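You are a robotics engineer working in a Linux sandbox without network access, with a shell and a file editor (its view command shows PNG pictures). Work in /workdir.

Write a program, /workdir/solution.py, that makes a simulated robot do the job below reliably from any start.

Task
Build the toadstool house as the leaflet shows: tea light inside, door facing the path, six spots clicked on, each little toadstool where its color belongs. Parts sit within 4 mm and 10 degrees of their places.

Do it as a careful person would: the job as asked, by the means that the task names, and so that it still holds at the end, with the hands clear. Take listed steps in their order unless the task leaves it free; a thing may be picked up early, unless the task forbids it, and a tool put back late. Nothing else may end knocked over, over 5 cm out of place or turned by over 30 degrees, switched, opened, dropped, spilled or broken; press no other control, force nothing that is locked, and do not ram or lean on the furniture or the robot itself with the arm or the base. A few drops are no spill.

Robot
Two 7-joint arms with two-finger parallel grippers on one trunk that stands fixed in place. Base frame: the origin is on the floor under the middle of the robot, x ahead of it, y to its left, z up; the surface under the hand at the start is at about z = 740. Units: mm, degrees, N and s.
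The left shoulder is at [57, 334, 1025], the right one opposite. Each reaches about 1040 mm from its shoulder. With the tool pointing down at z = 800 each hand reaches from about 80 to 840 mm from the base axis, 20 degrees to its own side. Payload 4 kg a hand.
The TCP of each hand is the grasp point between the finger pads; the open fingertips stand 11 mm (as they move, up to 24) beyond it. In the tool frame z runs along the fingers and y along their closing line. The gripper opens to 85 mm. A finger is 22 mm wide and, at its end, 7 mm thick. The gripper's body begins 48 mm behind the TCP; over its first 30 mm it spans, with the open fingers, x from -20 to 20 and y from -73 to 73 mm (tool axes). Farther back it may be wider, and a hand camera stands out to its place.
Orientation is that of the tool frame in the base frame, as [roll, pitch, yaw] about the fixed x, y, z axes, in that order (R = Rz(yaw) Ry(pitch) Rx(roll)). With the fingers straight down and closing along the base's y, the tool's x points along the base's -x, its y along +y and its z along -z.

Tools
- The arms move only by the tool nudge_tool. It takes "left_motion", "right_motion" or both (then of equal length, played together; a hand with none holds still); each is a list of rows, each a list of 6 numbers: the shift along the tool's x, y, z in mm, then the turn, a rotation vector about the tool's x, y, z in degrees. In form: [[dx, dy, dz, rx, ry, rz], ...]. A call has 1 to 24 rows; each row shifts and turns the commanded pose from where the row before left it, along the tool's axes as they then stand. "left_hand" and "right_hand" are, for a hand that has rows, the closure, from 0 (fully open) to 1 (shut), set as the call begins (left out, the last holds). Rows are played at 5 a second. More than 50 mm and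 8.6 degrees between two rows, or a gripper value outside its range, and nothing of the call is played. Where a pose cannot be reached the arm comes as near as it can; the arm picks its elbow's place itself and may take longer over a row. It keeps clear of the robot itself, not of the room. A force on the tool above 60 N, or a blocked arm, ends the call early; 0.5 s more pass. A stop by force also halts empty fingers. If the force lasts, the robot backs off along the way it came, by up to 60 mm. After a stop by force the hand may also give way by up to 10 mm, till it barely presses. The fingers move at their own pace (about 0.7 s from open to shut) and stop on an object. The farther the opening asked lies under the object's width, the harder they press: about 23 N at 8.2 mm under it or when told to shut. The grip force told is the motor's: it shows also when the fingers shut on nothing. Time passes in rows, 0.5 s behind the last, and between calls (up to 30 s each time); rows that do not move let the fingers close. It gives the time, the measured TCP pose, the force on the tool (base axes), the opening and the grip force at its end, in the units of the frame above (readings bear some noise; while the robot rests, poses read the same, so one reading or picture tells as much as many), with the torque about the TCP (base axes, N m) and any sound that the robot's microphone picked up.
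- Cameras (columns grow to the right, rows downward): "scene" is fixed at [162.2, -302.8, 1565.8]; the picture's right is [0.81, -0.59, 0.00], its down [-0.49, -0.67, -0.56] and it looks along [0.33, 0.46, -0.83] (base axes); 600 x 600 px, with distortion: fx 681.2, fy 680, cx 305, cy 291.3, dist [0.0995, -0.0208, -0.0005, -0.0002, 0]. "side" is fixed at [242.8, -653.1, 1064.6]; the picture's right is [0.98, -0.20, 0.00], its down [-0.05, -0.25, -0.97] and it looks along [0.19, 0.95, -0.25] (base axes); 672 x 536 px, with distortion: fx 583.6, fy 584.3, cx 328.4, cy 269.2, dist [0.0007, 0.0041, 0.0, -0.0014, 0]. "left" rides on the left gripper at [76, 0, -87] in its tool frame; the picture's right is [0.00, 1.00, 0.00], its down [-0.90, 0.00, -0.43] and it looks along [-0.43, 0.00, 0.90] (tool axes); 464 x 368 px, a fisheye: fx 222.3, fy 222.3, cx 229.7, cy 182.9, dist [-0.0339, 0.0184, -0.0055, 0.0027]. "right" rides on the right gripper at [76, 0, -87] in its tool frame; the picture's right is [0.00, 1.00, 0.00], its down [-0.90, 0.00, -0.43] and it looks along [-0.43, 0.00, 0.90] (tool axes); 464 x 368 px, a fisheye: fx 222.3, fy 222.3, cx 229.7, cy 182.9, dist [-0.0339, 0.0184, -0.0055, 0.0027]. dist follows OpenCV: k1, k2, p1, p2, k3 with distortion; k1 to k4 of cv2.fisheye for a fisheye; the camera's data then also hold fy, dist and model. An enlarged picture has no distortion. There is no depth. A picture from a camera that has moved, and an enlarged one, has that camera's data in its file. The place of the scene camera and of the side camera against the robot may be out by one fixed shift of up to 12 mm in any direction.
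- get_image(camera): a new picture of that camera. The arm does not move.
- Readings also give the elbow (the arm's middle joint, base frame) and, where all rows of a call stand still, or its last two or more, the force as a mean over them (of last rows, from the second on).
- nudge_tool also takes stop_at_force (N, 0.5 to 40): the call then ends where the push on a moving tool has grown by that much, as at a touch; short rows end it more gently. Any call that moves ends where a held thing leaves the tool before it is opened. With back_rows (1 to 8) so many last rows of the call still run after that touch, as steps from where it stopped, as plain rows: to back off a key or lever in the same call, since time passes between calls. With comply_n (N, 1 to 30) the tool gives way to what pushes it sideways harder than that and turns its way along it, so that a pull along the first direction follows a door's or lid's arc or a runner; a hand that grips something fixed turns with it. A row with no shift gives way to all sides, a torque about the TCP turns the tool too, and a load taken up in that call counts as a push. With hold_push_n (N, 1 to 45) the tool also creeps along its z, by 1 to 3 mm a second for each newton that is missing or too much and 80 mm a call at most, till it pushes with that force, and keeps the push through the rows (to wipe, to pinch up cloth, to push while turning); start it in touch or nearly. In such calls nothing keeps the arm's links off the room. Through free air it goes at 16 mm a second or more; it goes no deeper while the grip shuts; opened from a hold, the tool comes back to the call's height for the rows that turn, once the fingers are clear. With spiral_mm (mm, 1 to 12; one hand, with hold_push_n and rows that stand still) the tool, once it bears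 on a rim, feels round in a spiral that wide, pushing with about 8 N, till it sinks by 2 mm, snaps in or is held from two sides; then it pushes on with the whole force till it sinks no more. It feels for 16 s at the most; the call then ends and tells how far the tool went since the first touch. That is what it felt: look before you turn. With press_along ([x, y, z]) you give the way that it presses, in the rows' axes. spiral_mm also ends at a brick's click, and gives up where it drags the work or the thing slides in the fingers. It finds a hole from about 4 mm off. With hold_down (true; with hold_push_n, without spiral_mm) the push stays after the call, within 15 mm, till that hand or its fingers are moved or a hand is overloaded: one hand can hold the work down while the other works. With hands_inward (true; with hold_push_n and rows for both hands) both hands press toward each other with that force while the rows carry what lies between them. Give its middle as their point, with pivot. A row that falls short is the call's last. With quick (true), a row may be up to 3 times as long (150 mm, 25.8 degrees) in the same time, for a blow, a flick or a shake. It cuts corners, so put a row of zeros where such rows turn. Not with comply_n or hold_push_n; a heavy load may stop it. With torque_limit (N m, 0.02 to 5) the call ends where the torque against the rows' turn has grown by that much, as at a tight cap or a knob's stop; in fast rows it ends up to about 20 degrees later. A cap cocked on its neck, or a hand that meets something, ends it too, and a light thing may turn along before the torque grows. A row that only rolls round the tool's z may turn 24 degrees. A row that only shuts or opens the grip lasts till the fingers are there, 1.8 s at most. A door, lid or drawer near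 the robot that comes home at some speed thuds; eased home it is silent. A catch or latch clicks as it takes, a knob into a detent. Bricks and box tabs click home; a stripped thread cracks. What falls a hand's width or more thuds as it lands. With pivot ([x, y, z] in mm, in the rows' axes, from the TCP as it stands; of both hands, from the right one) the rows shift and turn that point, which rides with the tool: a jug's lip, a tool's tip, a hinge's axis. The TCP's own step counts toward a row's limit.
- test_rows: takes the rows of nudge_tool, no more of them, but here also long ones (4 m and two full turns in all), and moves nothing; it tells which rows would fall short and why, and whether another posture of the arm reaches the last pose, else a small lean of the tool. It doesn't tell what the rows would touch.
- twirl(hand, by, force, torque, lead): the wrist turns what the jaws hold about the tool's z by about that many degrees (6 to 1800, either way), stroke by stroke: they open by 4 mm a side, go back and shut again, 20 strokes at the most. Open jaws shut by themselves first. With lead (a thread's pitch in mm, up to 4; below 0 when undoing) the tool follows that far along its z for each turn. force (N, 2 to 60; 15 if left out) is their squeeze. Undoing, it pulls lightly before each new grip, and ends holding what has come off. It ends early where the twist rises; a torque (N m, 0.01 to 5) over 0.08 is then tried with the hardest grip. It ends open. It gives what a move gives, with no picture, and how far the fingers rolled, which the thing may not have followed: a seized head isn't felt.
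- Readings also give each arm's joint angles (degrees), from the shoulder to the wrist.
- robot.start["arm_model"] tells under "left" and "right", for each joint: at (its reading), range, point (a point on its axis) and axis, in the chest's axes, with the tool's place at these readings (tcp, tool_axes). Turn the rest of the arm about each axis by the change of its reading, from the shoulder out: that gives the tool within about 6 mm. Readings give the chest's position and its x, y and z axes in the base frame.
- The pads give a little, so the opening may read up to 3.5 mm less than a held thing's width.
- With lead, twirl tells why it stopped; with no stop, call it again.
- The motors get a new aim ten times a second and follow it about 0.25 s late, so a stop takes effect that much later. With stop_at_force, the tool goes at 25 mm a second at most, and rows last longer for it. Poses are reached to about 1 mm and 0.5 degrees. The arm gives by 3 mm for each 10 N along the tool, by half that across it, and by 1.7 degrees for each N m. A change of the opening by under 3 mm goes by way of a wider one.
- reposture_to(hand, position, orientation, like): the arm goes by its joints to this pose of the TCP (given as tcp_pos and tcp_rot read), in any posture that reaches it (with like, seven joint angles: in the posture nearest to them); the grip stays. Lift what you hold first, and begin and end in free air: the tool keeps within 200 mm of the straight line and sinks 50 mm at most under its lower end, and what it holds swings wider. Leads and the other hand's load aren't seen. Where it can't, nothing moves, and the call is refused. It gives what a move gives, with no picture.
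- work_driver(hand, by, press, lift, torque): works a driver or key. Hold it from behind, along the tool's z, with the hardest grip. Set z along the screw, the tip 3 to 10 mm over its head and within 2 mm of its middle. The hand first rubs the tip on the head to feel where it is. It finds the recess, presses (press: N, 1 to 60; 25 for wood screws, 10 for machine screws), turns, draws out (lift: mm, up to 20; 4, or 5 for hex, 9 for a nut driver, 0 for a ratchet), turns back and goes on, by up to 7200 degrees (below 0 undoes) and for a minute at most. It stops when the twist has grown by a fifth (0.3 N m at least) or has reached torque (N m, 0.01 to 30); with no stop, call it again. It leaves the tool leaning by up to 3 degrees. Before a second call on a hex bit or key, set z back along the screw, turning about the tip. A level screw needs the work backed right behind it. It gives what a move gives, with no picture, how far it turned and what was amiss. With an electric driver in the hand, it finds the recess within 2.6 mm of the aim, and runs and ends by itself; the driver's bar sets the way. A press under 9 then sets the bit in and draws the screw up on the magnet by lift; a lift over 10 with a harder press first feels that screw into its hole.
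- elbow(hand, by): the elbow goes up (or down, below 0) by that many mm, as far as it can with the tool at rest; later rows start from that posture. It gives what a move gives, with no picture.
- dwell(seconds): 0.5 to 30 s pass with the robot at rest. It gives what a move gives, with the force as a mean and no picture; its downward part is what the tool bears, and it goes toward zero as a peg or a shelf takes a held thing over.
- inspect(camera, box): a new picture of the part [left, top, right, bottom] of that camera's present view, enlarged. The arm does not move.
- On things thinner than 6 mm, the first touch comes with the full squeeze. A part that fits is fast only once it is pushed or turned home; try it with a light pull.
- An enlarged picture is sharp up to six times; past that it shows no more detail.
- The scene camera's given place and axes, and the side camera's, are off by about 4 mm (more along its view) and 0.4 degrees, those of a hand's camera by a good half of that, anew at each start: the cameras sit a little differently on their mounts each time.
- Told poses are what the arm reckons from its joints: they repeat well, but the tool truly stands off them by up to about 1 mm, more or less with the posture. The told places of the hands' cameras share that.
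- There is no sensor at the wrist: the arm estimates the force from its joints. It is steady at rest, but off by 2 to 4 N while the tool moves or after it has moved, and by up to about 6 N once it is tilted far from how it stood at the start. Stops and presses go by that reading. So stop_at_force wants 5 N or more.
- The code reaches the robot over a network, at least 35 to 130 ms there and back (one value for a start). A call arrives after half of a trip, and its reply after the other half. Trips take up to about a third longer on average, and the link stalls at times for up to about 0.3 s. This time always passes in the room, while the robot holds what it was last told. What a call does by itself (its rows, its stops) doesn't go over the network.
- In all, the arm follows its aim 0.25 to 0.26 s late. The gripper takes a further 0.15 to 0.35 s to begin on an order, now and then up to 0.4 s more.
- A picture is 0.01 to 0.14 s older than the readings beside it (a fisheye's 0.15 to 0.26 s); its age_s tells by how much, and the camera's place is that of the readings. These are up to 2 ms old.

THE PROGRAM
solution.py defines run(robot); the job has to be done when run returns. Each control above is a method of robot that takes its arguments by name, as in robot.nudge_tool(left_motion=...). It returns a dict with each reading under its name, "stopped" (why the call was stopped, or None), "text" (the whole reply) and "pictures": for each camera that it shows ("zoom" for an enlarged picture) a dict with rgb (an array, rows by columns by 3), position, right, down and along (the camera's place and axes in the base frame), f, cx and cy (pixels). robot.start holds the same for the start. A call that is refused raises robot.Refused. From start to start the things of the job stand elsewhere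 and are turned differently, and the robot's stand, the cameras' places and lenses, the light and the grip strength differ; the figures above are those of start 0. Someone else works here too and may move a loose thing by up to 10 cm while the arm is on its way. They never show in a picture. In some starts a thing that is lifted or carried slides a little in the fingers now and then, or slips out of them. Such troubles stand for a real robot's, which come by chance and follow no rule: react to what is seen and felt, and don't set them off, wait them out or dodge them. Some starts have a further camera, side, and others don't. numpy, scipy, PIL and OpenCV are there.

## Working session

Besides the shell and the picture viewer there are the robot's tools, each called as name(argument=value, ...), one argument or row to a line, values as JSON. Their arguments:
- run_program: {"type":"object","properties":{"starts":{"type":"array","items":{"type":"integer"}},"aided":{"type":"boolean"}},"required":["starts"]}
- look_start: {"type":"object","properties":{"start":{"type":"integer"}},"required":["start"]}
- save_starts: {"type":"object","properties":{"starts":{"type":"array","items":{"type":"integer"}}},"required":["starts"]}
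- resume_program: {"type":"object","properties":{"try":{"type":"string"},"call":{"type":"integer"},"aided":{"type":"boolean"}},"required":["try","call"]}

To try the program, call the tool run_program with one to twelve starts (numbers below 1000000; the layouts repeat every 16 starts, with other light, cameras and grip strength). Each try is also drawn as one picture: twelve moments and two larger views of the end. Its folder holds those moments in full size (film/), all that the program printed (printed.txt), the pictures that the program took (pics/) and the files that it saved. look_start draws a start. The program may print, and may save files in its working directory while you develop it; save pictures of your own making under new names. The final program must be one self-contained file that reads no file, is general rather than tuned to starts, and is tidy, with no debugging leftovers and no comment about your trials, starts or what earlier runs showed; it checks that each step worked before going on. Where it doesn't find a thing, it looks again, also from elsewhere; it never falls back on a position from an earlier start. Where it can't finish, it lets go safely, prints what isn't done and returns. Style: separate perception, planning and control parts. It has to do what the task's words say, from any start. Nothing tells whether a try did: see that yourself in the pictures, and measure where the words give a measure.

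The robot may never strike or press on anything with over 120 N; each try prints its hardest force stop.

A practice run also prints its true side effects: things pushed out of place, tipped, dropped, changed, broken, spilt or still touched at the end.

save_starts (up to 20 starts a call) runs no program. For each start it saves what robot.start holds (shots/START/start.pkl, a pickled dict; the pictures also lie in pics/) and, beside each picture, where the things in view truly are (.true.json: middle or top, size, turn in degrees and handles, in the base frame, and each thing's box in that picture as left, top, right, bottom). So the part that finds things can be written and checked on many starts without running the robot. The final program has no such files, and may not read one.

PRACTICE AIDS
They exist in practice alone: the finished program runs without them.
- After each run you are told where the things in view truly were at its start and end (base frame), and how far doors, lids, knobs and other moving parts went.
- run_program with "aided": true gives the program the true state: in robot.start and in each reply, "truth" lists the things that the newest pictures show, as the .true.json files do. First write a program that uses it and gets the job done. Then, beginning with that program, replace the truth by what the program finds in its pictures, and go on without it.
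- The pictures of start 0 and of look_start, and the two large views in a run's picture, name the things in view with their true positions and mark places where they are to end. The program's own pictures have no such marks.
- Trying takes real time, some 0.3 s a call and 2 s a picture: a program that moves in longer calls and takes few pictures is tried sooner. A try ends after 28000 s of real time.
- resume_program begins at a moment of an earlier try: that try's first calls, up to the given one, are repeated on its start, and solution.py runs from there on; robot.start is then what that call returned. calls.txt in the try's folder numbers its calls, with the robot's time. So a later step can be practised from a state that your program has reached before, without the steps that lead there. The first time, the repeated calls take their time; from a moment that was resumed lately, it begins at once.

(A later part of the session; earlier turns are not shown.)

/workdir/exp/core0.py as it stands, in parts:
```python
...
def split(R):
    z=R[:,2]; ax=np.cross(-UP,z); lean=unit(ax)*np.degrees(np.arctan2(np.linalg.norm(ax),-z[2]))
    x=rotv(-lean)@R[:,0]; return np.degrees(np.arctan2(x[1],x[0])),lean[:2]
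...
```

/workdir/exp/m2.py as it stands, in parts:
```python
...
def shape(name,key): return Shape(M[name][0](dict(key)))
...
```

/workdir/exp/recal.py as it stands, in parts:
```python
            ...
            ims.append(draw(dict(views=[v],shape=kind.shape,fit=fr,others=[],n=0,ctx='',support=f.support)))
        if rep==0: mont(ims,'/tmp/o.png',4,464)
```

```bash
cd /workdir && time OMP_NUM_THREADS=1 python3 exp/smoke.py 20 2>&1 | tail -8; sed -n 215,480p src/e_plan.py
```

```text
Setback: inspect was refused: camera off.
Setback: inspect was refused: camera off.
Setback: inspect was refused: camera off.
Setback: inspect was refused: camera off.
Setback: inspect was refused: camera off.
Setback: inspect was refused: camera off.
Not done: tea light, wall, window, window, door, roof, spot, spot, spot, spot, spot, spot, chimney, purple toadstool, yellow toadstool, orange toadstool, fence, fence, the last check
returned after 5s
    costs = 100 / depths.clip(1) + 0.28 * aside ** 2 + askew + 0.5 * np.linalg.norm(centres - middle, axis=1)
    firm = between.any(1) & (depths > 2) & (aside < 9) & (askew < 17) & (widths > 4) & (widths < FULL_OPENING - 6)
    return [Grasp(pose(rotation, rotation @ (tips[k, 0], centres[k, 1], tips[k, 1] - fingertip(widths[k]))),
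                  rotation @ centres[k], round(widths[k]), costs[k]) for k in np.flatnonzero(firm)]


def equivalents(kind, frame):
    """The poses in which a part looks the same as in this one."""
    return np.array([frame @ flat_pose(0, 0, 0, 360 * k / kind.symmetry) for k in range(kind.symmetry)])


@dataclass
class Transfer:
    """One arm takes a part from one pose to another with one grasp."""
    arm: object
    grasp: Grasp
    start: np.ndarray           # the part's poses, turned to suit the grasp
    goal: np.ndarray            # None: wherever it can be left
    opening: float              # of the fingers, on the way down and on letting go
    release: float
    retreat: np.ndarray         # the straight way by which the hand comes to the part and takes it off
    cost: float

    @property
    def taking(self):
        return self.start @ self.grasp.hand

    @property
    def hover(self):
        return shifted(self.taking, self.retreat + Z * (HOVER - RETREAT))

    @property
    def lift(self):
        """The shift that frees the part."""
        return self.retreat if self.goal is None else LIFT * unit(self.retreat)

    @property
    def leaving(self):
        return self.taking if self.goal is None else self.goal @ self.grasp.hand


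# Ever tighter ways for the fingers: extra opening, margin to the sides, mm by which they may graze, cost.
TAKING = ((16, 8, 0, 0), (16, 3, 0, 3), (9, 3, 0, 8), (8, 1, 0, 22), (5, 1, 0, 35), (5, 1, 1.3, 50))
LEAVING = ((6, 8, 0, 0), (6, 3, 0, 3), (5, 1, 0, 14), (5, 1, 1.3, 35))
HOVER, RETREAT, LIFT, DRAW = 60.0, 35.0, 15.0, 60.0


def upward_retreat(hand):
    """The shift that takes a hand up along the faces of its pads."""
    return RETREAT * unit(Z - hand[:3, 1] * hand[2, 1])


def pose_costs(arm, hands, per_degree):
    """What speaks against an arm's gripping in these poses, whatever stands around."""
    tilt, skew = angle_between(hands[:, :3, 2], -Z), np.abs(hands[:, 2, 1])
    raised = hands.copy()
    raised[:, 2, 3] += HOVER + 20
    cost = per_degree * tilt + 0.004 * tilt ** 2 + 40 * skew + np.maximum(reach_cost(arm.shoulder, hands),
                                                                          reach_cost(arm.shoulder, raised))
    for refused in arm.refused:
        cost[(np.linalg.norm(hands[:, :3, 3] - refused[:3, 3], axis=1) < 40)
             & (np.einsum("nij,ij->n", hands[:, :3, :3], refused[:3, :3]) > 2.9)] = np.inf
    return np.where((tilt < 68) & (skew < 0.6), cost, np.inf)


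def room_costs(obstacles, hands, wanted, width, choices, eaves=False):
    """For each wanted pose the cost of the best opening that has room there, and that opening."""
    costs, openings, wanted = np.full(len(hands), np.inf), np.zeros(len(hands)), wanted.copy()
    for extra, margin, grazing, cost in choices[::-1]:
        if width + extra > FULL_OPENING or not wanted.any():
            break
        points, room = hand_points(width, width + extra)
        wanted[wanted] = obstacles.lift_needed(hands[wanted], points, room, margin, eaves) <= grazing
        costs[wanted], openings[wanted] = cost, width + extra
    return costs, openings


def plan_transfer(arms, obstacles, kind, frame, goals, limit=260.0):
    """The cheapest way to take a part from its pose to one of the goals, or None."""
    starts, options, by_rotation = equivalents(kind, frame), [], {}
    for arm, grasp in itertools.product(arms, grasps_of(kind)):
        key = arm, grasp.hand[:3, :3].tobytes(), grasp.width
        if key not in by_rotation:
            picks = starts @ grasp.hand
            swing = np.degrees(Rotation.from_matrix(arm.hand[:3, :3].T @ picks[:, :3, :3]).magnitude())
            by_rotation[key] = (pose_costs(arm, picks, 0.15) + 0.02 * swing + (5 if arm.parked else 0),
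                                pose_costs(arm, goals @ grasp.hand, 0.3))
        taking, leaving = by_rotation[key]
        options.append((grasp.cost + taking.min() + leaving.min(), arm, grasp, taking, leaving))
    best = None
    for bound, arm, grasp, taking, leaving in sorted(options, key=lambda option: option[0]):
        if bound >= limit:
            break
        picks, places = starts @ grasp.hand, goals @ grasp.hand
        room, openings = room_costs(obstacles, picks, taking - taking.min() < limit - bound, grasp.width, TAKING)
        taking = grasp.cost + taking + room
        room, releases = room_costs(obstacles, places, taking.min() + leaving < limit, grasp.width, LEAVING)
        total = taking[:, None] + leaving + room + 0.02 * angle_between(picks[:, None, :3, 0], places[None, :, :3, 0])
        i, j = np.unravel_index(total.argmin(), total.shape)
        if total[i, j] < limit:
            best = Transfer(arm, grasp, starts[i], goals[j], openings[i], releases[j], upward_retreat(picks[i]),
                            total[i, j])
            limit = best.cost - 2 - 0.03 * best.cost
    return best


def plan_rescue(arms, obstacles, thing):
    """Any way at all to draw an awkwardly lying part out along the fingers, or None."""
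    shape, frame = thing.body
    axes = sorted(frame[:3, :3].T, key=lambda axis: abs(axis[2]))
    heading = np.degrees(np.arctan2(*(frame[:2, 2] if lean_of(frame) > 30 else axes[0][:2])[::-1]))
    closings = axes + [turn(Z * (heading + more)) @ turn(Y * skew) @ X for more in range(0, 180, 15)
                       for skew in (0, 18, -18)]
    lodged = max(obstacles.lift_needed(frame, shape.skin, 0, 1, True), 0)
    options = []
    for closing, tilt in itertools.product(closings, (0, 15, -15, 30, -30, 45, -45, 58, -58)):
        along = turn(closing * tilt) @ unit(closing * closing[2] - Z)
        passing = np.array([shifted(frame, -along * way) for way in np.linspace(4, DRAW, 12)])
        if abs(closing[2]) > 0.6 or obstacles.lift_needed(passing, shape.patches[0], 0, 1, True).max() > lodged:
            continue
        grasps = pinches(shape, frame[:3, :3].T @ np.c_[np.cross(closing, along), closing, along])
        grasps += [replace(grasp, hand=grasp.hand @ flat_pose(0, 0, 0, 180)) for grasp in grasps]
        for arm in arms if grasps else ():
            costs = pose_costs(arm, frame @ np.array([grasp.hand for grasp in grasps]), 0.15)
            options += [(grasp.cost + cost, arm, grasp) for grasp, cost in zip(grasps, costs) if np.isfinite(cost)]
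    best, limit = None, np.inf
    for bound, arm, grasp in sorted(options, key=lambda option: option[0]):
        if bound >= limit:
            break
        hand = frame @ grasp.hand
        (room,), (opening,) = room_costs(obstacles, hand[None], np.array([True]), grasp.width, TAKING, True)
        if bound + room < limit:
            best = Transfer(arm, grasp, frame, None, opening, opening, -DRAW * hand[:3, 2], bound + room)
            limit = best.cost - 5
    return best


def way_out(world, transfer, kind):
    """The shifts that free a gripped part: from under what overhangs it, if it can slide so, and then the lift."""
    kit = World(world.table)
    kit.things = world.things
    obstacles, skin, lift = Obstacles(kit), kind.shape.skin[::5], transfer.lift
    fingers = hand_points(transfer.grasp.width, transfer.grasp.width)[0]

    def covered(shift):
        frame = shifted(transfer.start, shift)
        return (obstacles.lift_needed(frame, skin, 0, 3, True) > LIFT
                or obstacles.lift_needed(shifted(frame, lift), skin, 0, 3) > 0)

    def blocked(shift):
        return (obstacles.lift_needed(shifted(transfer.taking, shift), fingers, 0, 1, True) > 0
                or touches(kind.shape, shifted(transfer.start, shift), obstacles.bodies, 0.7))

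    if covered(0):
        rises = [2] if any(blocked(Z * rise) for rise in (6, 9, 12)) else [12, 2]
        ways = [(Z * rise, turn(Z * heading) @ X) for rise in rises for heading in range(0, 360, 30)]
        for far in range(4, 46, 2):
            ways = [(up, along) for up, along in ways if not blocked(up + far * along)]
            for up, along in ways:
                if not covered(up + far * along):
                    return [up, far * along, lift]
    return [lift]


def resting_poses(kind, rest, xy, floor):
    return np.array([resting_pose(kind, rest, xy, floor, yaw) for yaw in range(0, 360, 15)])


def plan_set_down(arms, obstacles, thing, rest, toward, handy, apart=0.0, drop=0.0):
    """A transfer to a free place on the table on the way toward a point, where the part will lie so and be handy."""
    kind = thing.kind
    places, room = obstacles.free_places(kind.shape.radius + 16)
    away = np.linalg.norm(places - thing.middle[:2], axis=1)
    merit = np.minimum(room, 80) - 0.04 * away - 1000 * (away < apart)
    for end in (thing.middle, toward):
        arm = min(arms, key=lambda arm: np.linalg.norm(arm.shoulder[:2] - end[:2]))
        distance = np.linalg.norm(places - arm.shoulder[:2], axis=1)
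        merit -= 0.3 * (distance - 600).clip(0) + 0.2 * (420 - distance).clip(0)
    plans = []
    for _ in range(min(3, len(places))):
        place = places[merit.argmax()]
        merit[np.linalg.norm(places - place, axis=1) < 70] -= 1000
        goals = resting_poses(kind, rest, place, obstacles.table + drop)
        while len(goals) and (plan := plan_transfer(arms, obstacles, kind, thing.frame, goals)):
            if handy(plan.goal):
                plans.append(plan)
                break
            goals = goals[[turn_apart(kind, goal, plan.goal) > 35 for goal in goals]]
        if plans and plans[-1].cost < 60:
            break
    return min(plans, key=lambda plan: plan.cost, default=None)


def plan_away(arms, obstacles, thing):
    """A transfer to a free place a little way off, where the part will lie as upright as it can."""
    plans = (plan_set_down(arms, obstacles, thing, rest, thing.middle, lambda goal: True, 60)
             for rest in range(thing.rest + 1))
    return next(filter(None, plans), None)


def plan_direct(arms, obstacles, kind, frame, seat, limit=110.0):
    return plan_transfer(arms, obstacles, kind, frame, equivalents(kind, seat), limit)


def plan_aside(arms, obstacles, thing, seat):
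    """A transfer to the table, into a pose from which the part can be put in or be set more upright.

    Where the fingertips would meet the table first, a squat part is let go from a little above it.
    """
    kind = thing.kind
    drops = (0, 4, 8) if kind.squat else (0,)

    def handy(goal):
        better = (resting_poses(kind, rest, goal[:2, 3], obstacles.table + drops[-1])
                  for rest in range(rest_of(kind, goal)))
        goal = grounded(kind, goal, obstacles.table)
        return (plan_direct(arms, obstacles, kind, goal, seat, 102)
                or any(plan_transfer(arms, obstacles, kind, goal, goals, 220) for goals in better))

    for rest in range(thing.rest + 1):
        plans = [plan_set_down(arms, obstacles, thing, rest, seat[:3, 3], handy, drop=drop) for drop in drops]
        if any(plans):
            return plans[np.argmin([plan.cost + 3 * drop if plan else np.inf for plan, drop in zip(plans, drops)])]
    return None


def plan_leaving(arm, obstacles, goals):
    """For a load that has slid: the best of the goals and the opening to leave it with, or None."""
    hands = goals @ inverse(arm.load.in_hand)
    costs = pose_costs(arm, hands, 0.3) + [0.05 * gap_between(hand, arm.hand)[1] for hand in hands]
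    room, releases = room_costs(obstacles, hands, np.isfinite(costs), round(arm.width), LEAVING)
    best = np.argmin(costs + room)
    return (goals[best], releases[best]) if np.isfinite(costs[best] + room[best]) else None


def plan_put_away(arm, obstacles):
    """A pose at a free place near by in which the arm can leave its load: at rest if it can, else as it hangs."""
    load, kind = arm.load, arm.load.thing.kind
    places, room = obstacles.free_places(kind.shape.radius + 16)
    merit = np.minimum(room, 70) - 0.1 * np.linalg.norm(places - arm.hand[:2, 3], axis=1)
    merit -= 0.3 * (np.linalg.norm(places - arm.shoulder[:2], axis=1) - 600).clip(0)
    ways = [(turn(rest), 40 if any(rest) else 0) for rest in kind.rests] + [((arm.hand @ load.in_hand)[:3, :3], 110)]
    options = []
    for place, (rotation, penalty) in itertools.product(places[np.argsort(-merit)[:24:4]], ways):
        goals = np.array([standing_pose(kind.shape, rotation, place, obstacles.table, yaw)
                          for yaw in range(0, 360, 30)])
        if penalty == 40:
            goals = np.vstack([equivalents(kind, goal) for goal in goals])
        hands = goals @ inverse(load.in_hand)
        costs = pose_costs(arm, hands, 0.3) + penalty
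        for k in np.argsort(costs)[:6]:
            lift = obstacles.lift_needed(hands[k], *hand_points(round(arm.width), round(arm.width) + 6), 3)
            options.append((costs[k] + 12 * max(lift, 0), goals[k]))
    return min(options, key=lambda option: option[0])[1]


def viewpoint(arm, point, distance, headings, leans=(0, 10, 20, 30, 40), sideways=0, off_axis=15):
    """A pose in reach from which the hand's camera looks down on a point, or None."""
    outward = unit(np.r_[point[:2] - arm.shoulder[:2], 0])
    sight = distance * np.array([-np.sin(np.radians(off_axis)), 0, np.cos(np.radians(off_axis))])
    hands, costs = [], []
    for lean, (k, heading) in itertools.product(leans, enumerate(headings)):
        rotation = orientation(heading, (lean * np.cross(outward, Z) + sideways * outward)[:2])
        hands.append(pose(rotation, point - rotation @ (arm.lens.mount[:3, 3] + sight)))
        costs.append(reach_cost(arm.shoulder, hands[-1]) + 1.5 * lean + 3 * k)
    return hands[np.argmin(costs)] if np.isfinite(min(costs)) else None
real	0m5.338s
user	0m4.941s
sys	0m0.434s
```

run_program(
  starts=[260,261,262,263,264,265,266,267,268,269,270,271],
)

```text
start 260: the program ran to its end; ended at 781 s after 449 calls; force stops 0; side effects: none; picture: runs/026_start260/film.png
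truly, at the start (base frame, mm): garden base middle [504.0, 67.0, 751.0], turned -4.0 degrees; battery tea light middle [537.0, 229.0, 758.0], turned 178.0 degrees; house wall middle [455.0, 319.0, 771.0], turned 149.0 degrees; door panel middle [603.0, -88.0, 776.0], turned -89.0 degrees; window panel middle [657.0, 71.0, 757.0], turned -76.0 degrees; window panel middle [447.0, -168.0, 757.0], turned 84.0 degrees; toadstool roof middle [692.0, 289.0, 768.0], turned 70.0 degrees; chimney middle [493.0, -217.0, 761.0], turned 130.0 degrees; little toadstool middle [698.0, -5.0, 763.0], turned -39.0 degrees; little toadstool middle [500.0, -160.0, 760.0], turned -31.0 degrees; little toadstool middle [777.0, 41.0, 758.0], turned -94.0 degrees; picket fence middle [674.0, -113.0, 772.0], turned -89.0 degrees; picket fence middle [675.0, -201.0, 772.0], turned -89.0 degrees; roof spot middle [485.0, -278.0, 746.0], turned 21.0 degrees; roof spot middle [402.0, -211.0, 746.0], turned 29.0 degrees; roof spot middle [410.0, -276.0, 746.0], turned 144.0 degrees
truly, at the end (base frame, mm): garden base middle [504.0, 67.0, 751.0], turned -4.0 degrees; battery tea light middle [507.0, 97.0, 770.0], turned 174.0 degrees; house wall middle [507.0, 96.0, 783.0], turned -5.0 degrees; door panel middle [504.0, 66.0, 787.0], turned -5.0 degrees; window panel middle [479.0, 84.0, 797.0], turned -65.0 degrees; window panel middle [532.0, 78.0, 797.0], turned 55.0 degrees; toadstool roof middle [507.0, 96.0, 836.0], turned 55.0 degrees; chimney middle [508.0, 96.0, 870.0], turned 156.0 degrees; little toadstool middle [415.0, 104.0, 775.0], turned -43.0 degrees; little toadstool middle [600.0, 101.0, 772.0], turned -36.0 degrees; little toadstool middle [591.0, 46.0, 770.0], turned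 5.0 degrees; picket fence middle [549.0, -7.0, 774.0], turned -4.0 degrees; picket fence middle [450.0, 1.0, 774.0], turned -4.0 degrees; roof spot middle [471.0, 99.0, 851.0], turned -44.0 degrees; roof spot middle [529.0, 126.0, 851.0], turned -21.0 degrees; roof spot middle [486.0, 66.0, 851.0], turned 124.0 degrees
The house is built.

start 261: the program ran to its end; ended at 1206 s after 630 calls; force stops 0; side effects: none; picture: runs/026_start261/film.png
truly, at the start (base frame, mm): garden base middle [589.0, 109.0, 751.0], turned 81.0 degrees; battery tea light middle [372.0, 74.0, 758.0], turned 147.0 degrees; house wall middle [331.0, 284.0, 771.0], turned -117.0 degrees; door panel middle [465.0, -71.0, 776.0], turned -90.0 degrees; window panel middle [393.0, -166.0, 752.0], turned 87.0 degrees; window panel middle [290.0, -40.0, 757.0], turned -38.0 degrees; toadstool roof middle [553.0, 342.0, 768.0], turned -65.0 degrees; chimney middle [381.0, -282.0, 761.0], turned 159.0 degrees; little toadstool middle [582.0, -96.0, 773.0], turned 0.0 degrees; little toadstool middle [412.0, 179.0, 760.0], turned 42.0 degrees; little toadstool middle [426.0, -21.0, 758.0], turned -8.0 degrees; picket fence middle [535.0, -96.0, 772.0], turned -90.0 degrees; picket fence middle [535.0, -184.0, 772.0], turned -90.0 degrees; roof spot middle [341.0, -121.0, 746.0], turned -94.0 degrees; roof spot middle [648.0, -269.0, 746.0], turned 25.0 degrees; roof spot middle [396.0, -272.0, 746.0], turned -77.0 degrees
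truly, at the end (base frame, mm): garden base middle [605.0, 99.0, 751.0], turned 77.0 degrees; battery tea light middle [576.0, 106.0, 770.0], turned 150.0 degrees; house wall middle [576.0, 106.0, 783.0], turned 77.0 degrees; door panel middle [606.0, 99.0, 787.0], turned 77.0 degrees; window panel middle [586.0, 77.0, 797.0], turned 17.0 degrees; window panel middle [598.0, 128.0, 797.0], turned 137.0 degrees; toadstool roof middle [577.0, 106.0, 836.0], turned -103.0 degrees; chimney middle [578.0, 106.0, 870.0], turned -139.0 degrees; little toadstool middle [555.0, 16.0, 775.0], turned -88.0 degrees; little toadstool middle [585.0, 199.0, 772.0], turned 89.0 degrees; little toadstool middle [639.0, 182.0, 770.0], turned 53.0 degrees; picket fence middle [685.0, 132.0, 774.0], turned -103.0 degrees; picket fence middle [662.0, 35.0, 774.0], turned -103.0 degrees; roof spot middle [586.0, 142.0, 851.0], turned -123.0 degrees; roof spot middle [542.0, 95.0, 851.0], turned 41.0 degrees; roof spot middle [569.0, 70.0, 851.0], turned 135.0 degrees
Setback: the garden base is not where it was.
Setback: the fingers did not get hold of the spot.
The house is built.

start 262: the program ran to its end; ended at 966 s after 513 calls; force stops 0; side effects: none; picture: runs/026_start262/film.png
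truly, at the start (base frame, mm): garden base middle [659.0, 193.0, 751.0], turned -94.0 degrees; battery tea light middle [593.0, 516.0, 758.0], turned -18.0 degrees; house wall middle [506.0, 437.0, 771.0], turned -113.0 degrees; door panel middle [615.0, 29.0, 776.0], turned -90.0 degrees; window panel middle [437.0, -104.0, 746.0], turned -179.0 degrees; window panel middle [535.0, -128.0, 757.0], turned -24.0 degrees; toadstool roof middle [743.0, 426.0, 768.0], turned 128.0 degrees; chimney middle [481.0, 2.0, 761.0], turned -176.0 degrees; little toadstool middle [628.0, -148.0, 763.0], turned 27.0 degrees; little toadstool middle [837.0, 169.0, 760.0], turned -55.0 degrees; little toadstool middle [472.0, 73.0, 758.0], turned -70.0 degrees; picket fence middle [685.0, 4.0, 772.0], turned -90.0 degrees; picket fence middle [685.0, -84.0, 772.0], turned -90.0 degrees; roof spot middle [539.0, -85.0, 746.0], turned -147.0 degrees; roof spot middle [443.0, -61.0, 746.0], turned 15.0 degrees; roof spot middle [494.0, -162.0, 746.0], turned 68.0 degrees
truly, at the end (base frame, mm): garden base middle [658.0, 193.0, 751.0], turned -94.0 degrees; battery tea light middle [689.0, 191.0, 770.0], turned -121.0 degrees; house wall middle [689.0, 191.0, 783.0], turned -94.0 degrees; door panel middle [659.0, 193.0, 787.0], turned -94.0 degrees; window panel middle [676.0, 218.0, 797.0], turned -153.0 degrees; window panel middle [672.0, 166.0, 797.0], turned -34.0 degrees; toadstool roof middle [690.0, 191.0, 836.0], turned 146.0 degrees; chimney middle [690.0, 191.0, 870.0], turned -165.0 degrees; little toadstool middle [695.0, 282.0, 775.0], turned 8.0 degrees; little toadstool middle [694.0, 99.0, 772.0], turned -1.0 degrees; little toadstool middle [639.0, 105.0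, 770.0], turned -149.0 degrees; picket fence middle [592.0, 247.0, 774.0], turned -94.0 degrees; picket fence middle [585.0, 147.0, 774.0], turned -94.0 degrees; roof spot middle [723.0, 207.0, 851.0], turned -107.0 degrees; roof spot middle [720.0, 170.0, 851.0], turned 10.0 degrees; roof spot middle [659.0, 212.0, 851.0], turned 62.0 degrees
Setback: the fingers did not get hold of the spot.
The house is built.

start 263: the program ran to its end; ended at 1175 s after 626 calls; force stops 0; side effects: none; picture: runs/026_start263/film.png
truly, at the start (base frame, mm): garden base middle [393.0, 254.0, 751.0], turned 88.0 degrees; battery tea light middle [659.0, 351.0, 758.0], turned -133.0 degrees; house wall middle [350.0, 471.0, 771.0], turned 57.0 degrees; door panel middle [465.0, 79.0, 776.0], turned -90.0 degrees; window panel middle [561.0, 148.0, 757.0], turned 110.0 degrees; window panel middle [377.0, 51.0, 757.0], turned 88.0 degrees; toadstool roof middle [607.0, 516.0, 768.0], turned -21.0 degrees; chimney middle [584.0, 201.0, 761.0], turned 63.0 degrees; little toadstool middle [311.0, -115.0, 763.0], turned 52.0 degrees; little toadstool middle [498.0, -100.0, 760.0], turned 48.0 degrees; little toadstool middle [391.0, -56.0, 758.0], turned -35.0 degrees; picket fence middle [535.0, 54.0, 772.0], turned -90.0 degrees; picket fence middle [535.0, -34.0, 772.0], turned -90.0 degrees; roof spot middle [339.0, 89.0, 746.0], turned -96.0 degrees; roof spot middle [286.0, -64.0, 746.0], turned -34.0 degrees; roof spot middle [427.0, -108.0, 746.0], turned 131.0 degrees
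truly, at the end (base frame, mm): garden base middle [394.0, 254.0, 751.0], turned 88.0 degrees; battery tea light middle [364.0, 255.0, 770.0], turned -106.0 degrees; house wall middle [364.0, 255.0, 783.0], turned 89.0 degrees; door panel middle [395.0, 255.0, 787.0], turned 89.0 degrees; window panel middle [380.0, 281.0, 797.0], turned 149.0 degrees; window panel middle [379.0, 228.0, 797.0], turned 29.0 degrees; toadstool roof middle [365.0, 256.0, 836.0], turned -31.0 degrees; chimney middle [365.0, 255.0, 870.0], turned 61.0 degrees; little toadstool middle [361.0, 163.0, 775.0], turned 21.0 degrees; little toadstool middle [354.0, 347.0, 772.0], turned 49.0 degrees; little toadstool middle [410.0, 342.0, 770.0], turned 23.0 degrees; picket fence middle [465.0, 302.0, 774.0], turned -92.0 degrees; picket fence middle [462.0, 203.0, 774.0], turned -92.0 degrees; roof spot middle [333.0, 275.0, 851.0], turned -97.0 degrees; roof spot middle [332.0, 238.0, 851.0], turned 40.0 degrees; roof spot middle [364.0, 219.0, 851.0], turned 114.0 degrees
Setback: the spot slipped out of the fingers.
Setback: the fence slipped out of the fingers.
Setback: the fence slipped out of the fingers.
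Setback: the left arm stopped in row 1 (left hand): the held thing left the tool; the commanded pose is now the measured one.
The house is built.

start 264: the program ran to its end; ended at 770 s after 434 calls; force stops 0; side effects: none; picture: runs/026_start264/film.png
truly, at the start (base frame, mm): garden base middle [480.0, 86.0, 751.0], turned -89.0 degrees; battery tea light middle [639.0, 206.0, 758.0], turned 94.0 degrees; house wall middle [317.0, 20.0, 771.0], turned -167.0 degrees; door panel middle [465.0, -71.0, 776.0], turned -90.0 degrees; window panel middle [623.0, 36.0, 757.0], turned -96.0 degrees; window panel middle [329.0, -82.0, 757.0], turned 121.0 degrees; toadstool roof middle [528.0, 361.0, 768.0], turned 76.0 degrees; chimney middle [680.0, -178.0, 761.0], turned 38.0 degrees; little toadstool middle [756.0, -163.0, 763.0], turned -74.0 degrees; little toadstool middle [412.0, -274.0, 760.0], turned 0.0 degrees; little toadstool middle [377.0, -140.0, 758.0], turned -113.0 degrees; picket fence middle [535.0, -96.0, 772.0], turned -90.0 degrees; picket fence middle [535.0, -184.0, 772.0], turned -90.0 degrees; roof spot middle [338.0, -191.0, 746.0], turned 87.0 degrees; roof spot middle [292.0, -226.0, 746.0], turned -93.0 degrees; roof spot middle [337.0, -275.0, 746.0], turned 76.0 degrees
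truly, at the end (base frame, mm): garden base middle [480.0, 86.0, 751.0], turned -89.0 degrees; battery tea light middle [510.0, 87.0, 770.0], turned 94.0 degrees; house wall middle [511.0, 86.0, 783.0], turned -89.0 degrees; door panel middle [481.0, 86.0, 787.0], turned -89.0 degrees; window panel middle [496.0, 60.0, 797.0], turned -29.0 degrees; window panel middle [496.0, 113.0, 797.0], turned -149.0 degrees; toadstool roof middle [512.0, 87.0, 836.0], turned 91.0 degrees; chimney middle [512.0, 88.0, 870.0], turned 40.0 degrees; little toadstool middle [509.0, 179.0, 775.0], turned -14.0 degrees; little toadstool middle [524.0, -5.0, 772.0], turned -13.0 degrees; little toadstool middle [468.0, -1.0, 770.0], turned -50.0 degrees; picket fence middle [411.0, 35.0, 774.0], turned -89.0 degrees; picket fence middle [410.0, 135.0, 774.0], turned -89.0 degrees; roof spot middle [544.0, 69.0, 851.0], turned 133.0 degrees; roof spot middle [543.0, 106.0, 851.0], turned -30.0 degrees; roof spot middle [511.0, 124.0, 851.0], turned 76.0 degrees
The house is built.

start 265: the program ran to its end; ended at 1332 s after 661 calls; force stops 0; side effects: none; picture: runs/026_start265/film.png
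truly, at the start (base frame, mm): garden base middle [683.0, 213.0, 751.0], turned -97.0 degrees; battery tea light middle [430.0, 470.0, 758.0], turned -169.0 degrees; house wall middle [469.0, 363.0, 771.0], turned 173.0 degrees; door panel middle [565.0, 29.0, 776.0], turned -90.0 degrees; window panel middle [451.0, -143.0, 757.0], turned -44.0 degrees; window panel middle [622.0, 77.0, 746.0], turned 179.0 degrees; toadstool roof middle [635.0, 446.0, 768.0], turned 50.0 degrees; chimney middle [466.0, 56.0, 761.0], turned -155.0 degrees; little toadstool middle [818.0, -106.0, 763.0], turned -45.0 degrees; little toadstool middle [424.0, 186.0, 760.0], turned 122.0 degrees; little toadstool middle [758.0, -6.0, 758.0], turned 84.0 degrees; picket fence middle [635.0, 4.0, 772.0], turned -90.0 degrees; picket fence middle [635.0, -84.0, 772.0], turned -90.0 degrees; roof spot middle [479.0, -60.0, 746.0], turned 161.0 degrees; roof spot middle [595.0, -169.0, 746.0], turned 146.0 degrees; roof spot middle [411.0, 16.0, 746.0], turned 0.0 degrees
truly, at the end (base frame, mm): garden base middle [683.0, 213.0, 751.0], turned -97.0 degrees; battery tea light middle [713.0, 209.0, 770.0], turned 125.0 degrees; house wall middle [714.0, 209.0, 783.0], turned -97.0 degrees; door panel middle [683.0, 212.0, 787.0], turned -97.0 degrees; window panel middle [696.0, 185.0, 797.0], turned -37.0 degrees; window panel middle [702.0, 237.0, 797.0], turned -157.0 degrees; toadstool roof middle [714.0, 209.0, 836.0], turned 23.0 degrees; chimney middle [715.0, 209.0, 870.0], turned -146.0 degrees; little toadstool middle [725.0, 300.0, 775.0], turned -96.0 degrees; little toadstool middle [714.0, 116.0, 772.0], turned 114.0 degrees; little toadstool middle [659.0, 126.0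, 770.0], turned 92.0 degrees; picket fence middle [620.0, 272.0, 774.0], turned -97.0 degrees; picket fence middle [608.0, 171.0, 774.0], turned 83.0 degrees; roof spot middle [719.0, 245.0, 851.0], turned 126.0 degrees; roof spot middle [680.0, 194.0, 851.0], turned -114.0 degrees; roof spot middle [748.0, 223.0, 851.0], turned 37.0 degrees
Setback: the window slipped out of the fingers.
Setback: the orange toadstool slipped out of the fingers.
The house is built.

start 266: the program ran to its end; ended at 1005 s after 526 calls; force stops 0; side effects: none; picture: runs/026_start266/film.png
truly, at the start (base frame, mm): garden base middle [496.0, 104.0, 751.0], turned -90.0 degrees; battery tea light middle [426.0, 334.0, 758.0], turned 123.0 degrees; house wall middle [523.0, 322.0, 771.0], turned -8.0 degrees; door panel middle [479.0, -74.0, 776.0], turned -81.0 degrees; window panel middle [646.0, 91.0, 757.0], turned 166.0 degrees; window panel middle [690.0, -218.0, 746.0], turned 98.0 degrees; toadstool roof middle [679.0, 335.0, 768.0], turned -132.0 degrees; chimney middle [733.0, 15.0, 761.0], turned 52.0 degrees; little toadstool middle [399.0, -166.0, 763.0], turned -170.0 degrees; little toadstool middle [656.0, -75.0, 758.0], turned -16.0 degrees; little toadstool middle [342.0, 5.0, 758.0], turned -152.0 degrees; picket fence middle [553.0, -88.0, 772.0], turned -81.0 degrees; picket fence middle [567.0, -175.0, 772.0], turned -81.0 degrees; roof spot middle [526.0, -265.0, 746.0], turned -67.0 degrees; roof spot middle [344.0, 184.0, 746.0], turned -179.0 degrees; roof spot middle [386.0, -115.0, 746.0], turned -149.0 degrees
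truly, at the end (base frame, mm): garden base middle [497.0, 104.0, 751.0], turned -90.0 degrees; battery tea light middle [527.0, 103.0, 770.0], turned 109.0 degrees; house wall middle [527.0, 104.0, 783.0], turned -90.0 degrees; door panel middle [497.0, 104.0, 787.0], turned -90.0 degrees; window panel middle [512.0, 78.0, 797.0], turned -30.0 degrees; window panel middle [512.0, 130.0, 797.0], turned -150.0 degrees; toadstool roof middle [528.0, 103.0, 836.0], turned -150.0 degrees; chimney middle [528.0, 103.0, 870.0], turned 53.0 degrees; little toadstool middle [528.0, 196.0, 775.0], turned -21.0 degrees; little toadstool middle [539.0, 12.0, 772.0], turned -58.0 degrees; little toadstool middle [482.0, 15.0, 770.0], turned 148.0 degrees; picket fence middle [428.0, 154.0, 774.0], turned -90.0 degrees; picket fence middle [426.0, 55.0, 774.0], turned -90.0 degrees; roof spot middle [496.0, 122.0, 851.0], turned 7.0 degrees; roof spot middle [560.0, 122.0, 851.0], turned -118.0 degrees; roof spot middle [528.0, 66.0, 851.0], turned -165.0 degrees
The house is built.

start 267: the program ran to its end; ended at 784 s after 440 calls; force stops 0; side effects: none; picture: runs/026_start267/film.png
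truly, at the start (base frame, mm): garden base middle [596.0, 183.0, 751.0], turned -89.0 degrees; battery tea light middle [497.0, 386.0, 758.0], turned 48.0 degrees; house wall middle [399.0, 346.0, 771.0], turned 167.0 degrees; door panel middle [565.0, 29.0, 776.0], turned -90.0 degrees; window panel middle [379.0, 140.0, 757.0], turned -121.0 degrees; window panel middle [468.0, -92.0, 757.0], turned 78.0 degrees; toadstool roof middle [667.0, 438.0, 768.0], turned 54.0 degrees; chimney middle [716.0, 17.0, 771.0], turned -4.0 degrees; little toadstool middle [447.0, -12.0, 763.0], turned -108.0 degrees; little toadstool middle [599.0, -39.0, 770.0], turned 100.0 degrees; little toadstool middle [408.0, 46.0, 758.0], turned 98.0 degrees; picket fence middle [635.0, 4.0, 772.0], turned -90.0 degrees; picket fence middle [635.0, -84.0, 772.0], turned -90.0 degrees; roof spot middle [437.0, 259.0, 746.0], turned -62.0 degrees; roof spot middle [487.0, -147.0, 746.0], turned -105.0 degrees; roof spot middle [676.0, -160.0, 746.0], turned 85.0 degrees
truly, at the end (base frame, mm): garden base middle [596.0, 183.0, 751.0], turned -89.0 degrees; battery tea light middle [627.0, 184.0, 770.0], turned 33.0 degrees; house wall middle [627.0, 184.0, 783.0], turned -88.0 degrees; door panel middle [596.0, 183.0, 787.0], turned -88.0 degrees; window panel middle [613.0, 157.0, 797.0], turned -28.0 degrees; window panel middle [611.0, 210.0, 797.0], turned -148.0 degrees; toadstool roof middle [628.0, 184.0, 836.0], turned 32.0 degrees; chimney middle [628.0, 184.0, 870.0], turned -2.0 degrees; little toadstool middle [624.0, 277.0, 775.0], turned 28.0 degrees; little toadstool middle [640.0, 92.0, 772.0], turned 116.0 degrees; little toadstool middle [585.0, 95.0, 770.0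], turned 38.0 degrees; picket fence middle [528.0, 131.0, 774.0], turned -89.0 degrees; picket fence middle [526.0, 232.0, 774.0], turned -89.0 degrees; roof spot middle [660.0, 167.0, 851.0], turned -60.0 degrees; roof spot middle [659.0, 204.0, 851.0], turned -43.0 degrees; roof spot middle [595.0, 202.0, 851.0], turned 117.0 degrees
The house is built.

start 268: the program ran to its end; ended at 723 s after 431 calls; force stops 0; side effects: none; picture: runs/026_start268/film.png
truly, at the start (base frame, mm): garden base middle [530.0, 150.0, 751.0], turned -90.0 degrees; battery tea light middle [456.0, 384.0, 758.0], turned 7.0 degrees; house wall middle [365.0, 53.0, 771.0], turned -168.0 degrees; door panel middle [515.0, -21.0, 776.0], turned -90.0 degrees; window panel middle [671.0, 218.0, 757.0], turned 150.0 degrees; window panel middle [335.0, 184.0, 757.0], turned -108.0 degrees; toadstool roof middle [672.0, 401.0, 768.0], turned 8.0 degrees; chimney middle [763.0, -200.0, 761.0], turned 170.0 degrees; little toadstool middle [459.0, -20.0, 763.0], turned 147.0 degrees; little toadstool middle [725.0, -82.0, 760.0], turned -33.0 degrees; little toadstool middle [357.0, -87.0, 758.0], turned -46.0 degrees; picket fence middle [585.0, -46.0, 772.0], turned -90.0 degrees; picket fence middle [585.0, -134.0, 772.0], turned -90.0 degrees; roof spot middle [378.0, 269.0, 746.0], turned 171.0 degrees; roof spot middle [407.0, 312.0, 746.0], turned 83.0 degrees; roof spot middle [404.0, -22.0, 746.0], turned 47.0 degrees
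truly, at the end (base frame, mm): garden base middle [530.0, 150.0, 751.0], turned -90.0 degrees; battery tea light middle [561.0, 150.0, 770.0], turned -7.0 degrees; house wall middle [561.0, 150.0, 783.0], turned -90.0 degrees; door panel middle [530.0, 150.0, 787.0], turned -90.0 degrees; window panel middle [546.0, 176.0, 797.0], turned -150.0 degrees; window panel middle [546.0, 123.0, 797.0], turned -30.0 degrees; toadstool roof middle [561.0, 150.0, 836.0], turned 29.0 degrees; chimney middle [561.0, 150.0, 870.0], turned -161.0 degrees; little toadstool middle [560.0, 243.0, 775.0], turned -121.0 degrees; little toadstool middle [572.0, 58.0, 772.0], turned 11.0 degrees; little toadstool middle [516.0, 63.0, 770.0], turned -2.0 degrees; picket fence middle [461.0, 199.0, 774.0], turned -90.0 degrees; picket fence middle [460.0, 101.0, 774.0], turned 90.0 degrees; roof spot middle [562.0, 187.0, 851.0], turned 126.0 degrees; roof spot middle [594.0, 168.0, 851.0], turned 127.0 degrees; roof spot middle [561.0, 113.0, 851.0], turned 1.0 degrees
The house is built.

start 269: the program ran to its end; ended at 1114 s after 573 calls; force stops 0; side effects: none; picture: runs/026_start269/film.png
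truly, at the start (base frame, mm): garden base middle [573.0, 166.0, 751.0], turned -84.0 degrees; battery tea light middle [511.0, 452.0, 758.0], turned -158.0 degrees; house wall middle [411.0, 239.0, 771.0], turned 86.0 degrees; door panel middle [561.0, -3.0, 776.0], turned -90.0 degrees; window panel middle [399.0, 170.0, 757.0], turned 1.0 degrees; window panel middle [708.0, 162.0, 757.0], turned -94.0 degrees; toadstool roof middle [664.0, 423.0, 768.0], turned 45.0 degrees; chimney middle [437.0, -159.0, 761.0], turned 16.0 degrees; little toadstool middle [423.0, -93.0, 763.0], turned -148.0 degrees; little toadstool middle [429.0, 18.0, 760.0], turned 93.0 degrees; little toadstool middle [825.0, -125.0, 758.0], turned -100.0 degrees; picket fence middle [631.0, -27.0, 772.0], turned -90.0 degrees; picket fence middle [632.0, -115.0, 772.0], turned -90.0 degrees; roof spot middle [481.0, 4.0, 746.0], turned -126.0 degrees; roof spot middle [389.0, -45.0, 746.0], turned 1.0 degrees; roof spot middle [468.0, -218.0, 746.0], turned 117.0 degrees
truly, at the end (base frame, mm): garden base middle [573.0, 166.0, 751.0], turned -84.0 degrees; battery tea light middle [604.0, 169.0, 770.0], turned 134.0 degrees; house wall middle [604.0, 169.0, 783.0], turned -84.0 degrees; door panel middle [573.0, 166.0, 787.0], turned -84.0 degrees; window panel middle [592.0, 141.0, 797.0], turned -24.0 degrees; window panel middle [586.0, 194.0, 797.0], turned -144.0 degrees; toadstool roof middle [604.0, 170.0, 836.0], turned 36.0 degrees; chimney middle [605.0, 170.0, 870.0], turned 21.0 degrees; little toadstool middle [594.0, 261.0, 775.0], turned -7.0 degrees; little toadstool middle [626.0, 79.0, 772.0], turned 64.0 degrees; little toadstool middle [569.0, 76.0, 770.0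], turned -64.0 degrees; picket fence middle [498.0, 209.0, 774.0], turned -84.0 degrees; picket fence middle [509.0, 108.0, 774.0], turned 96.0 degrees; roof spot middle [608.0, 133.0, 851.0], turned -133.0 degrees; roof spot middle [638.0, 155.0, 851.0], turned 37.0 degrees; roof spot middle [600.0, 206.0, 851.0], turned -86.0 degrees
Setback: the fingers did not get hold of the spot.
The house is built.

start 270: the program ran to its end; ended at 743 s after 435 calls; force stops 0; side effects: none; picture: runs/026_start270/film.png
truly, at the start (base frame, mm): garden base middle [572.0, 297.0, 751.0], turned -4.0 degrees; battery tea light middle [348.0, 522.0, 758.0], turned -100.0 degrees; house wall middle [365.0, 306.0, 771.0], turned -89.0 degrees; door panel middle [497.0, 53.0, 776.0], turned -87.0 degrees; window panel middle [389.0, 8.0, 757.0], turned -174.0 degrees; window panel middle [487.0, 131.0, 757.0], turned -85.0 degrees; toadstool roof middle [517.0, 503.0, 768.0], turned 27.0 degrees; chimney middle [447.0, 122.0, 761.0], turned 64.0 degrees; little toadstool middle [778.0, 65.0, 763.0], turned 176.0 degrees; little toadstool middle [342.0, 181.0, 760.0], turned 98.0 degrees; little toadstool middle [418.0, -57.0, 758.0], turned 0.0 degrees; picket fence middle [569.0, 32.0, 772.0], turned -87.0 degrees; picket fence middle [574.0, -56.0, 772.0], turned -87.0 degrees; roof spot middle [413.0, 380.0, 746.0], turned -57.0 degrees; roof spot middle [371.0, 48.0, 746.0], turned -118.0 degrees; roof spot middle [547.0, -132.0, 746.0], turned 165.0 degrees
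truly, at the end (base frame, mm): garden base middle [572.0, 297.0, 751.0], turned -4.0 degrees; battery tea light middle [574.0, 328.0, 770.0], turned -133.0 degrees; house wall middle [574.0, 327.0, 783.0], turned -4.0 degrees; door panel middle [572.0, 297.0, 787.0], turned -4.0 degrees; window panel middle [600.0, 310.0, 797.0], turned 56.0 degrees; window panel middle [547.0, 314.0, 797.0], turned -64.0 degrees; toadstool roof middle [575.0, 327.0, 836.0], turned -6.0 degrees; chimney middle [575.0, 327.0, 870.0], turned 91.0 degrees; little toadstool middle [482.0, 333.0, 775.0], turned 129.0 degrees; little toadstool middle [667.0, 333.0, 772.0], turned 108.0 degrees; little toadstool middle [660.0, 278.0, 770.0], turned -5.0 degrees; picket fence middle [618.0, 224.0, 774.0], turned 176.0 degrees; picket fence middle [519.0, 230.0, 774.0], turned -4.0 degrees; roof spot middle [597.0, 357.0, 851.0], turned -3.0 degrees; roof spot middle [611.0, 323.0, 851.0], turned -109.0 degrees; roof spot middle [560.0, 361.0, 851.0], turned -139.0 degrees
The house is built.

start 271: the program ran to its end; ended at 992 s after 513 calls; force stops 0; side effects: none; picture: runs/026_start271/film.png
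truly, at the start (base frame, mm): garden base middle [640.0, 159.0, 751.0], turned -177.0 degrees; battery tea light middle [425.0, 246.0, 758.0], turned 79.0 degrees; house wall middle [436.0, 326.0, 771.0], turned 0.0 degrees; door panel middle [590.0, 2.0, 776.0], turned -89.0 degrees; window panel middle [783.0, 13.0, 757.0], turned 2.0 degrees; window panel middle [469.0, -156.0, 757.0], turned 10.0 degrees; toadstool roof middle [660.0, 370.0, 768.0], turned -22.0 degrees; chimney middle [703.0, -109.0, 771.0], turned -68.0 degrees; little toadstool middle [669.0, -202.0, 763.0], turned -97.0 degrees; little toadstool middle [379.0, 27.0, 760.0], turned -154.0 degrees; little toadstool middle [703.0, 8.0, 768.0], turned 22.0 degrees; picket fence middle [661.0, -21.0, 772.0], turned -89.0 degrees; picket fence middle [663.0, -109.0, 772.0], turned -89.0 degrees; roof spot middle [465.0, 155.0, 746.0], turned 134.0 degrees; roof spot middle [395.0, -188.0, 746.0], turned -12.0 degrees; roof spot middle [661.0, -251.0, 746.0], turned 120.0 degrees
truly, at the end (base frame, mm): garden base middle [640.0, 159.0, 751.0], turned -177.0 degrees; battery tea light middle [642.0, 128.0, 770.0], turned 126.0 degrees; house wall middle [642.0, 128.0, 783.0], turned -177.0 degrees; door panel middle [640.0, 158.0, 787.0], turned -177.0 degrees; window panel middle [667.0, 144.0, 797.0], turned 123.0 degrees; window panel middle [615.0, 142.0, 797.0], turned -117.0 degrees; toadstool roof middle [642.0, 127.0, 836.0], turned 3.0 degrees; chimney middle [642.0, 127.0, 870.0], turned 23.0 degrees; little toadstool middle [734.0, 134.0, 775.0], turned -18.0 degrees; little toadstool middle [550.0, 112.0, 772.0], turned -149.0 degrees; little toadstool middle [552.0, 168.0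, 770.0], turned 55.0 degrees; picket fence middle [687.0, 231.0, 774.0], turned -177.0 degrees; picket fence middle [585.0, 226.0, 774.0], turned 3.0 degrees; roof spot middle [625.0, 94.0, 851.0], turned 78.0 degrees; roof spot middle [659.0, 160.0, 851.0], turned -55.0 degrees; roof spot middle [622.0, 158.0, 851.0], turned 48.0 degrees
The house is built.
```

```bash
cd /workdir && cp -r src src_bak_026 && cmp solution.py runs/026_start260/solution.py && echo same; ls runs/026_start260/pics | tail -8; cat > /tmp/m.py <<'E'
import glob,sys,cv2,numpy as np
ims=[]
for s in range(260,272):
    fs=sorted(glob.glob(f'/workdir/runs/026_start{s}/pics/*zoom*.png'),key=lambda f:int(f.split('/')[-1].split('_')[0]))
    im=cv2.imread(fs[-2]); h,w=im.shape[:2]; m=min(h,w); im=im[(h-m)//2:(h+m)//2,(w-m)//2:(w+m)//2]
    im=cv2.resize(im,(450,450),interpolation=cv2.INTER_AREA); cv2.putText(im,str(s),(8,30),0,1,(0,255,255),2); ims.append(im)
cv2.imwrite('/tmp/o.png',np.vstack([np.hstack(ims[i:i+4]) for i in (0,4,8)]))
E
python3 /tmp/m.py
```

```text
same
483_zoom.json
483_zoom.png
486_zoom.json
486_zoom.png
488_zoom.json
488_zoom.png
490_zoom.json
490_zoom.png
```

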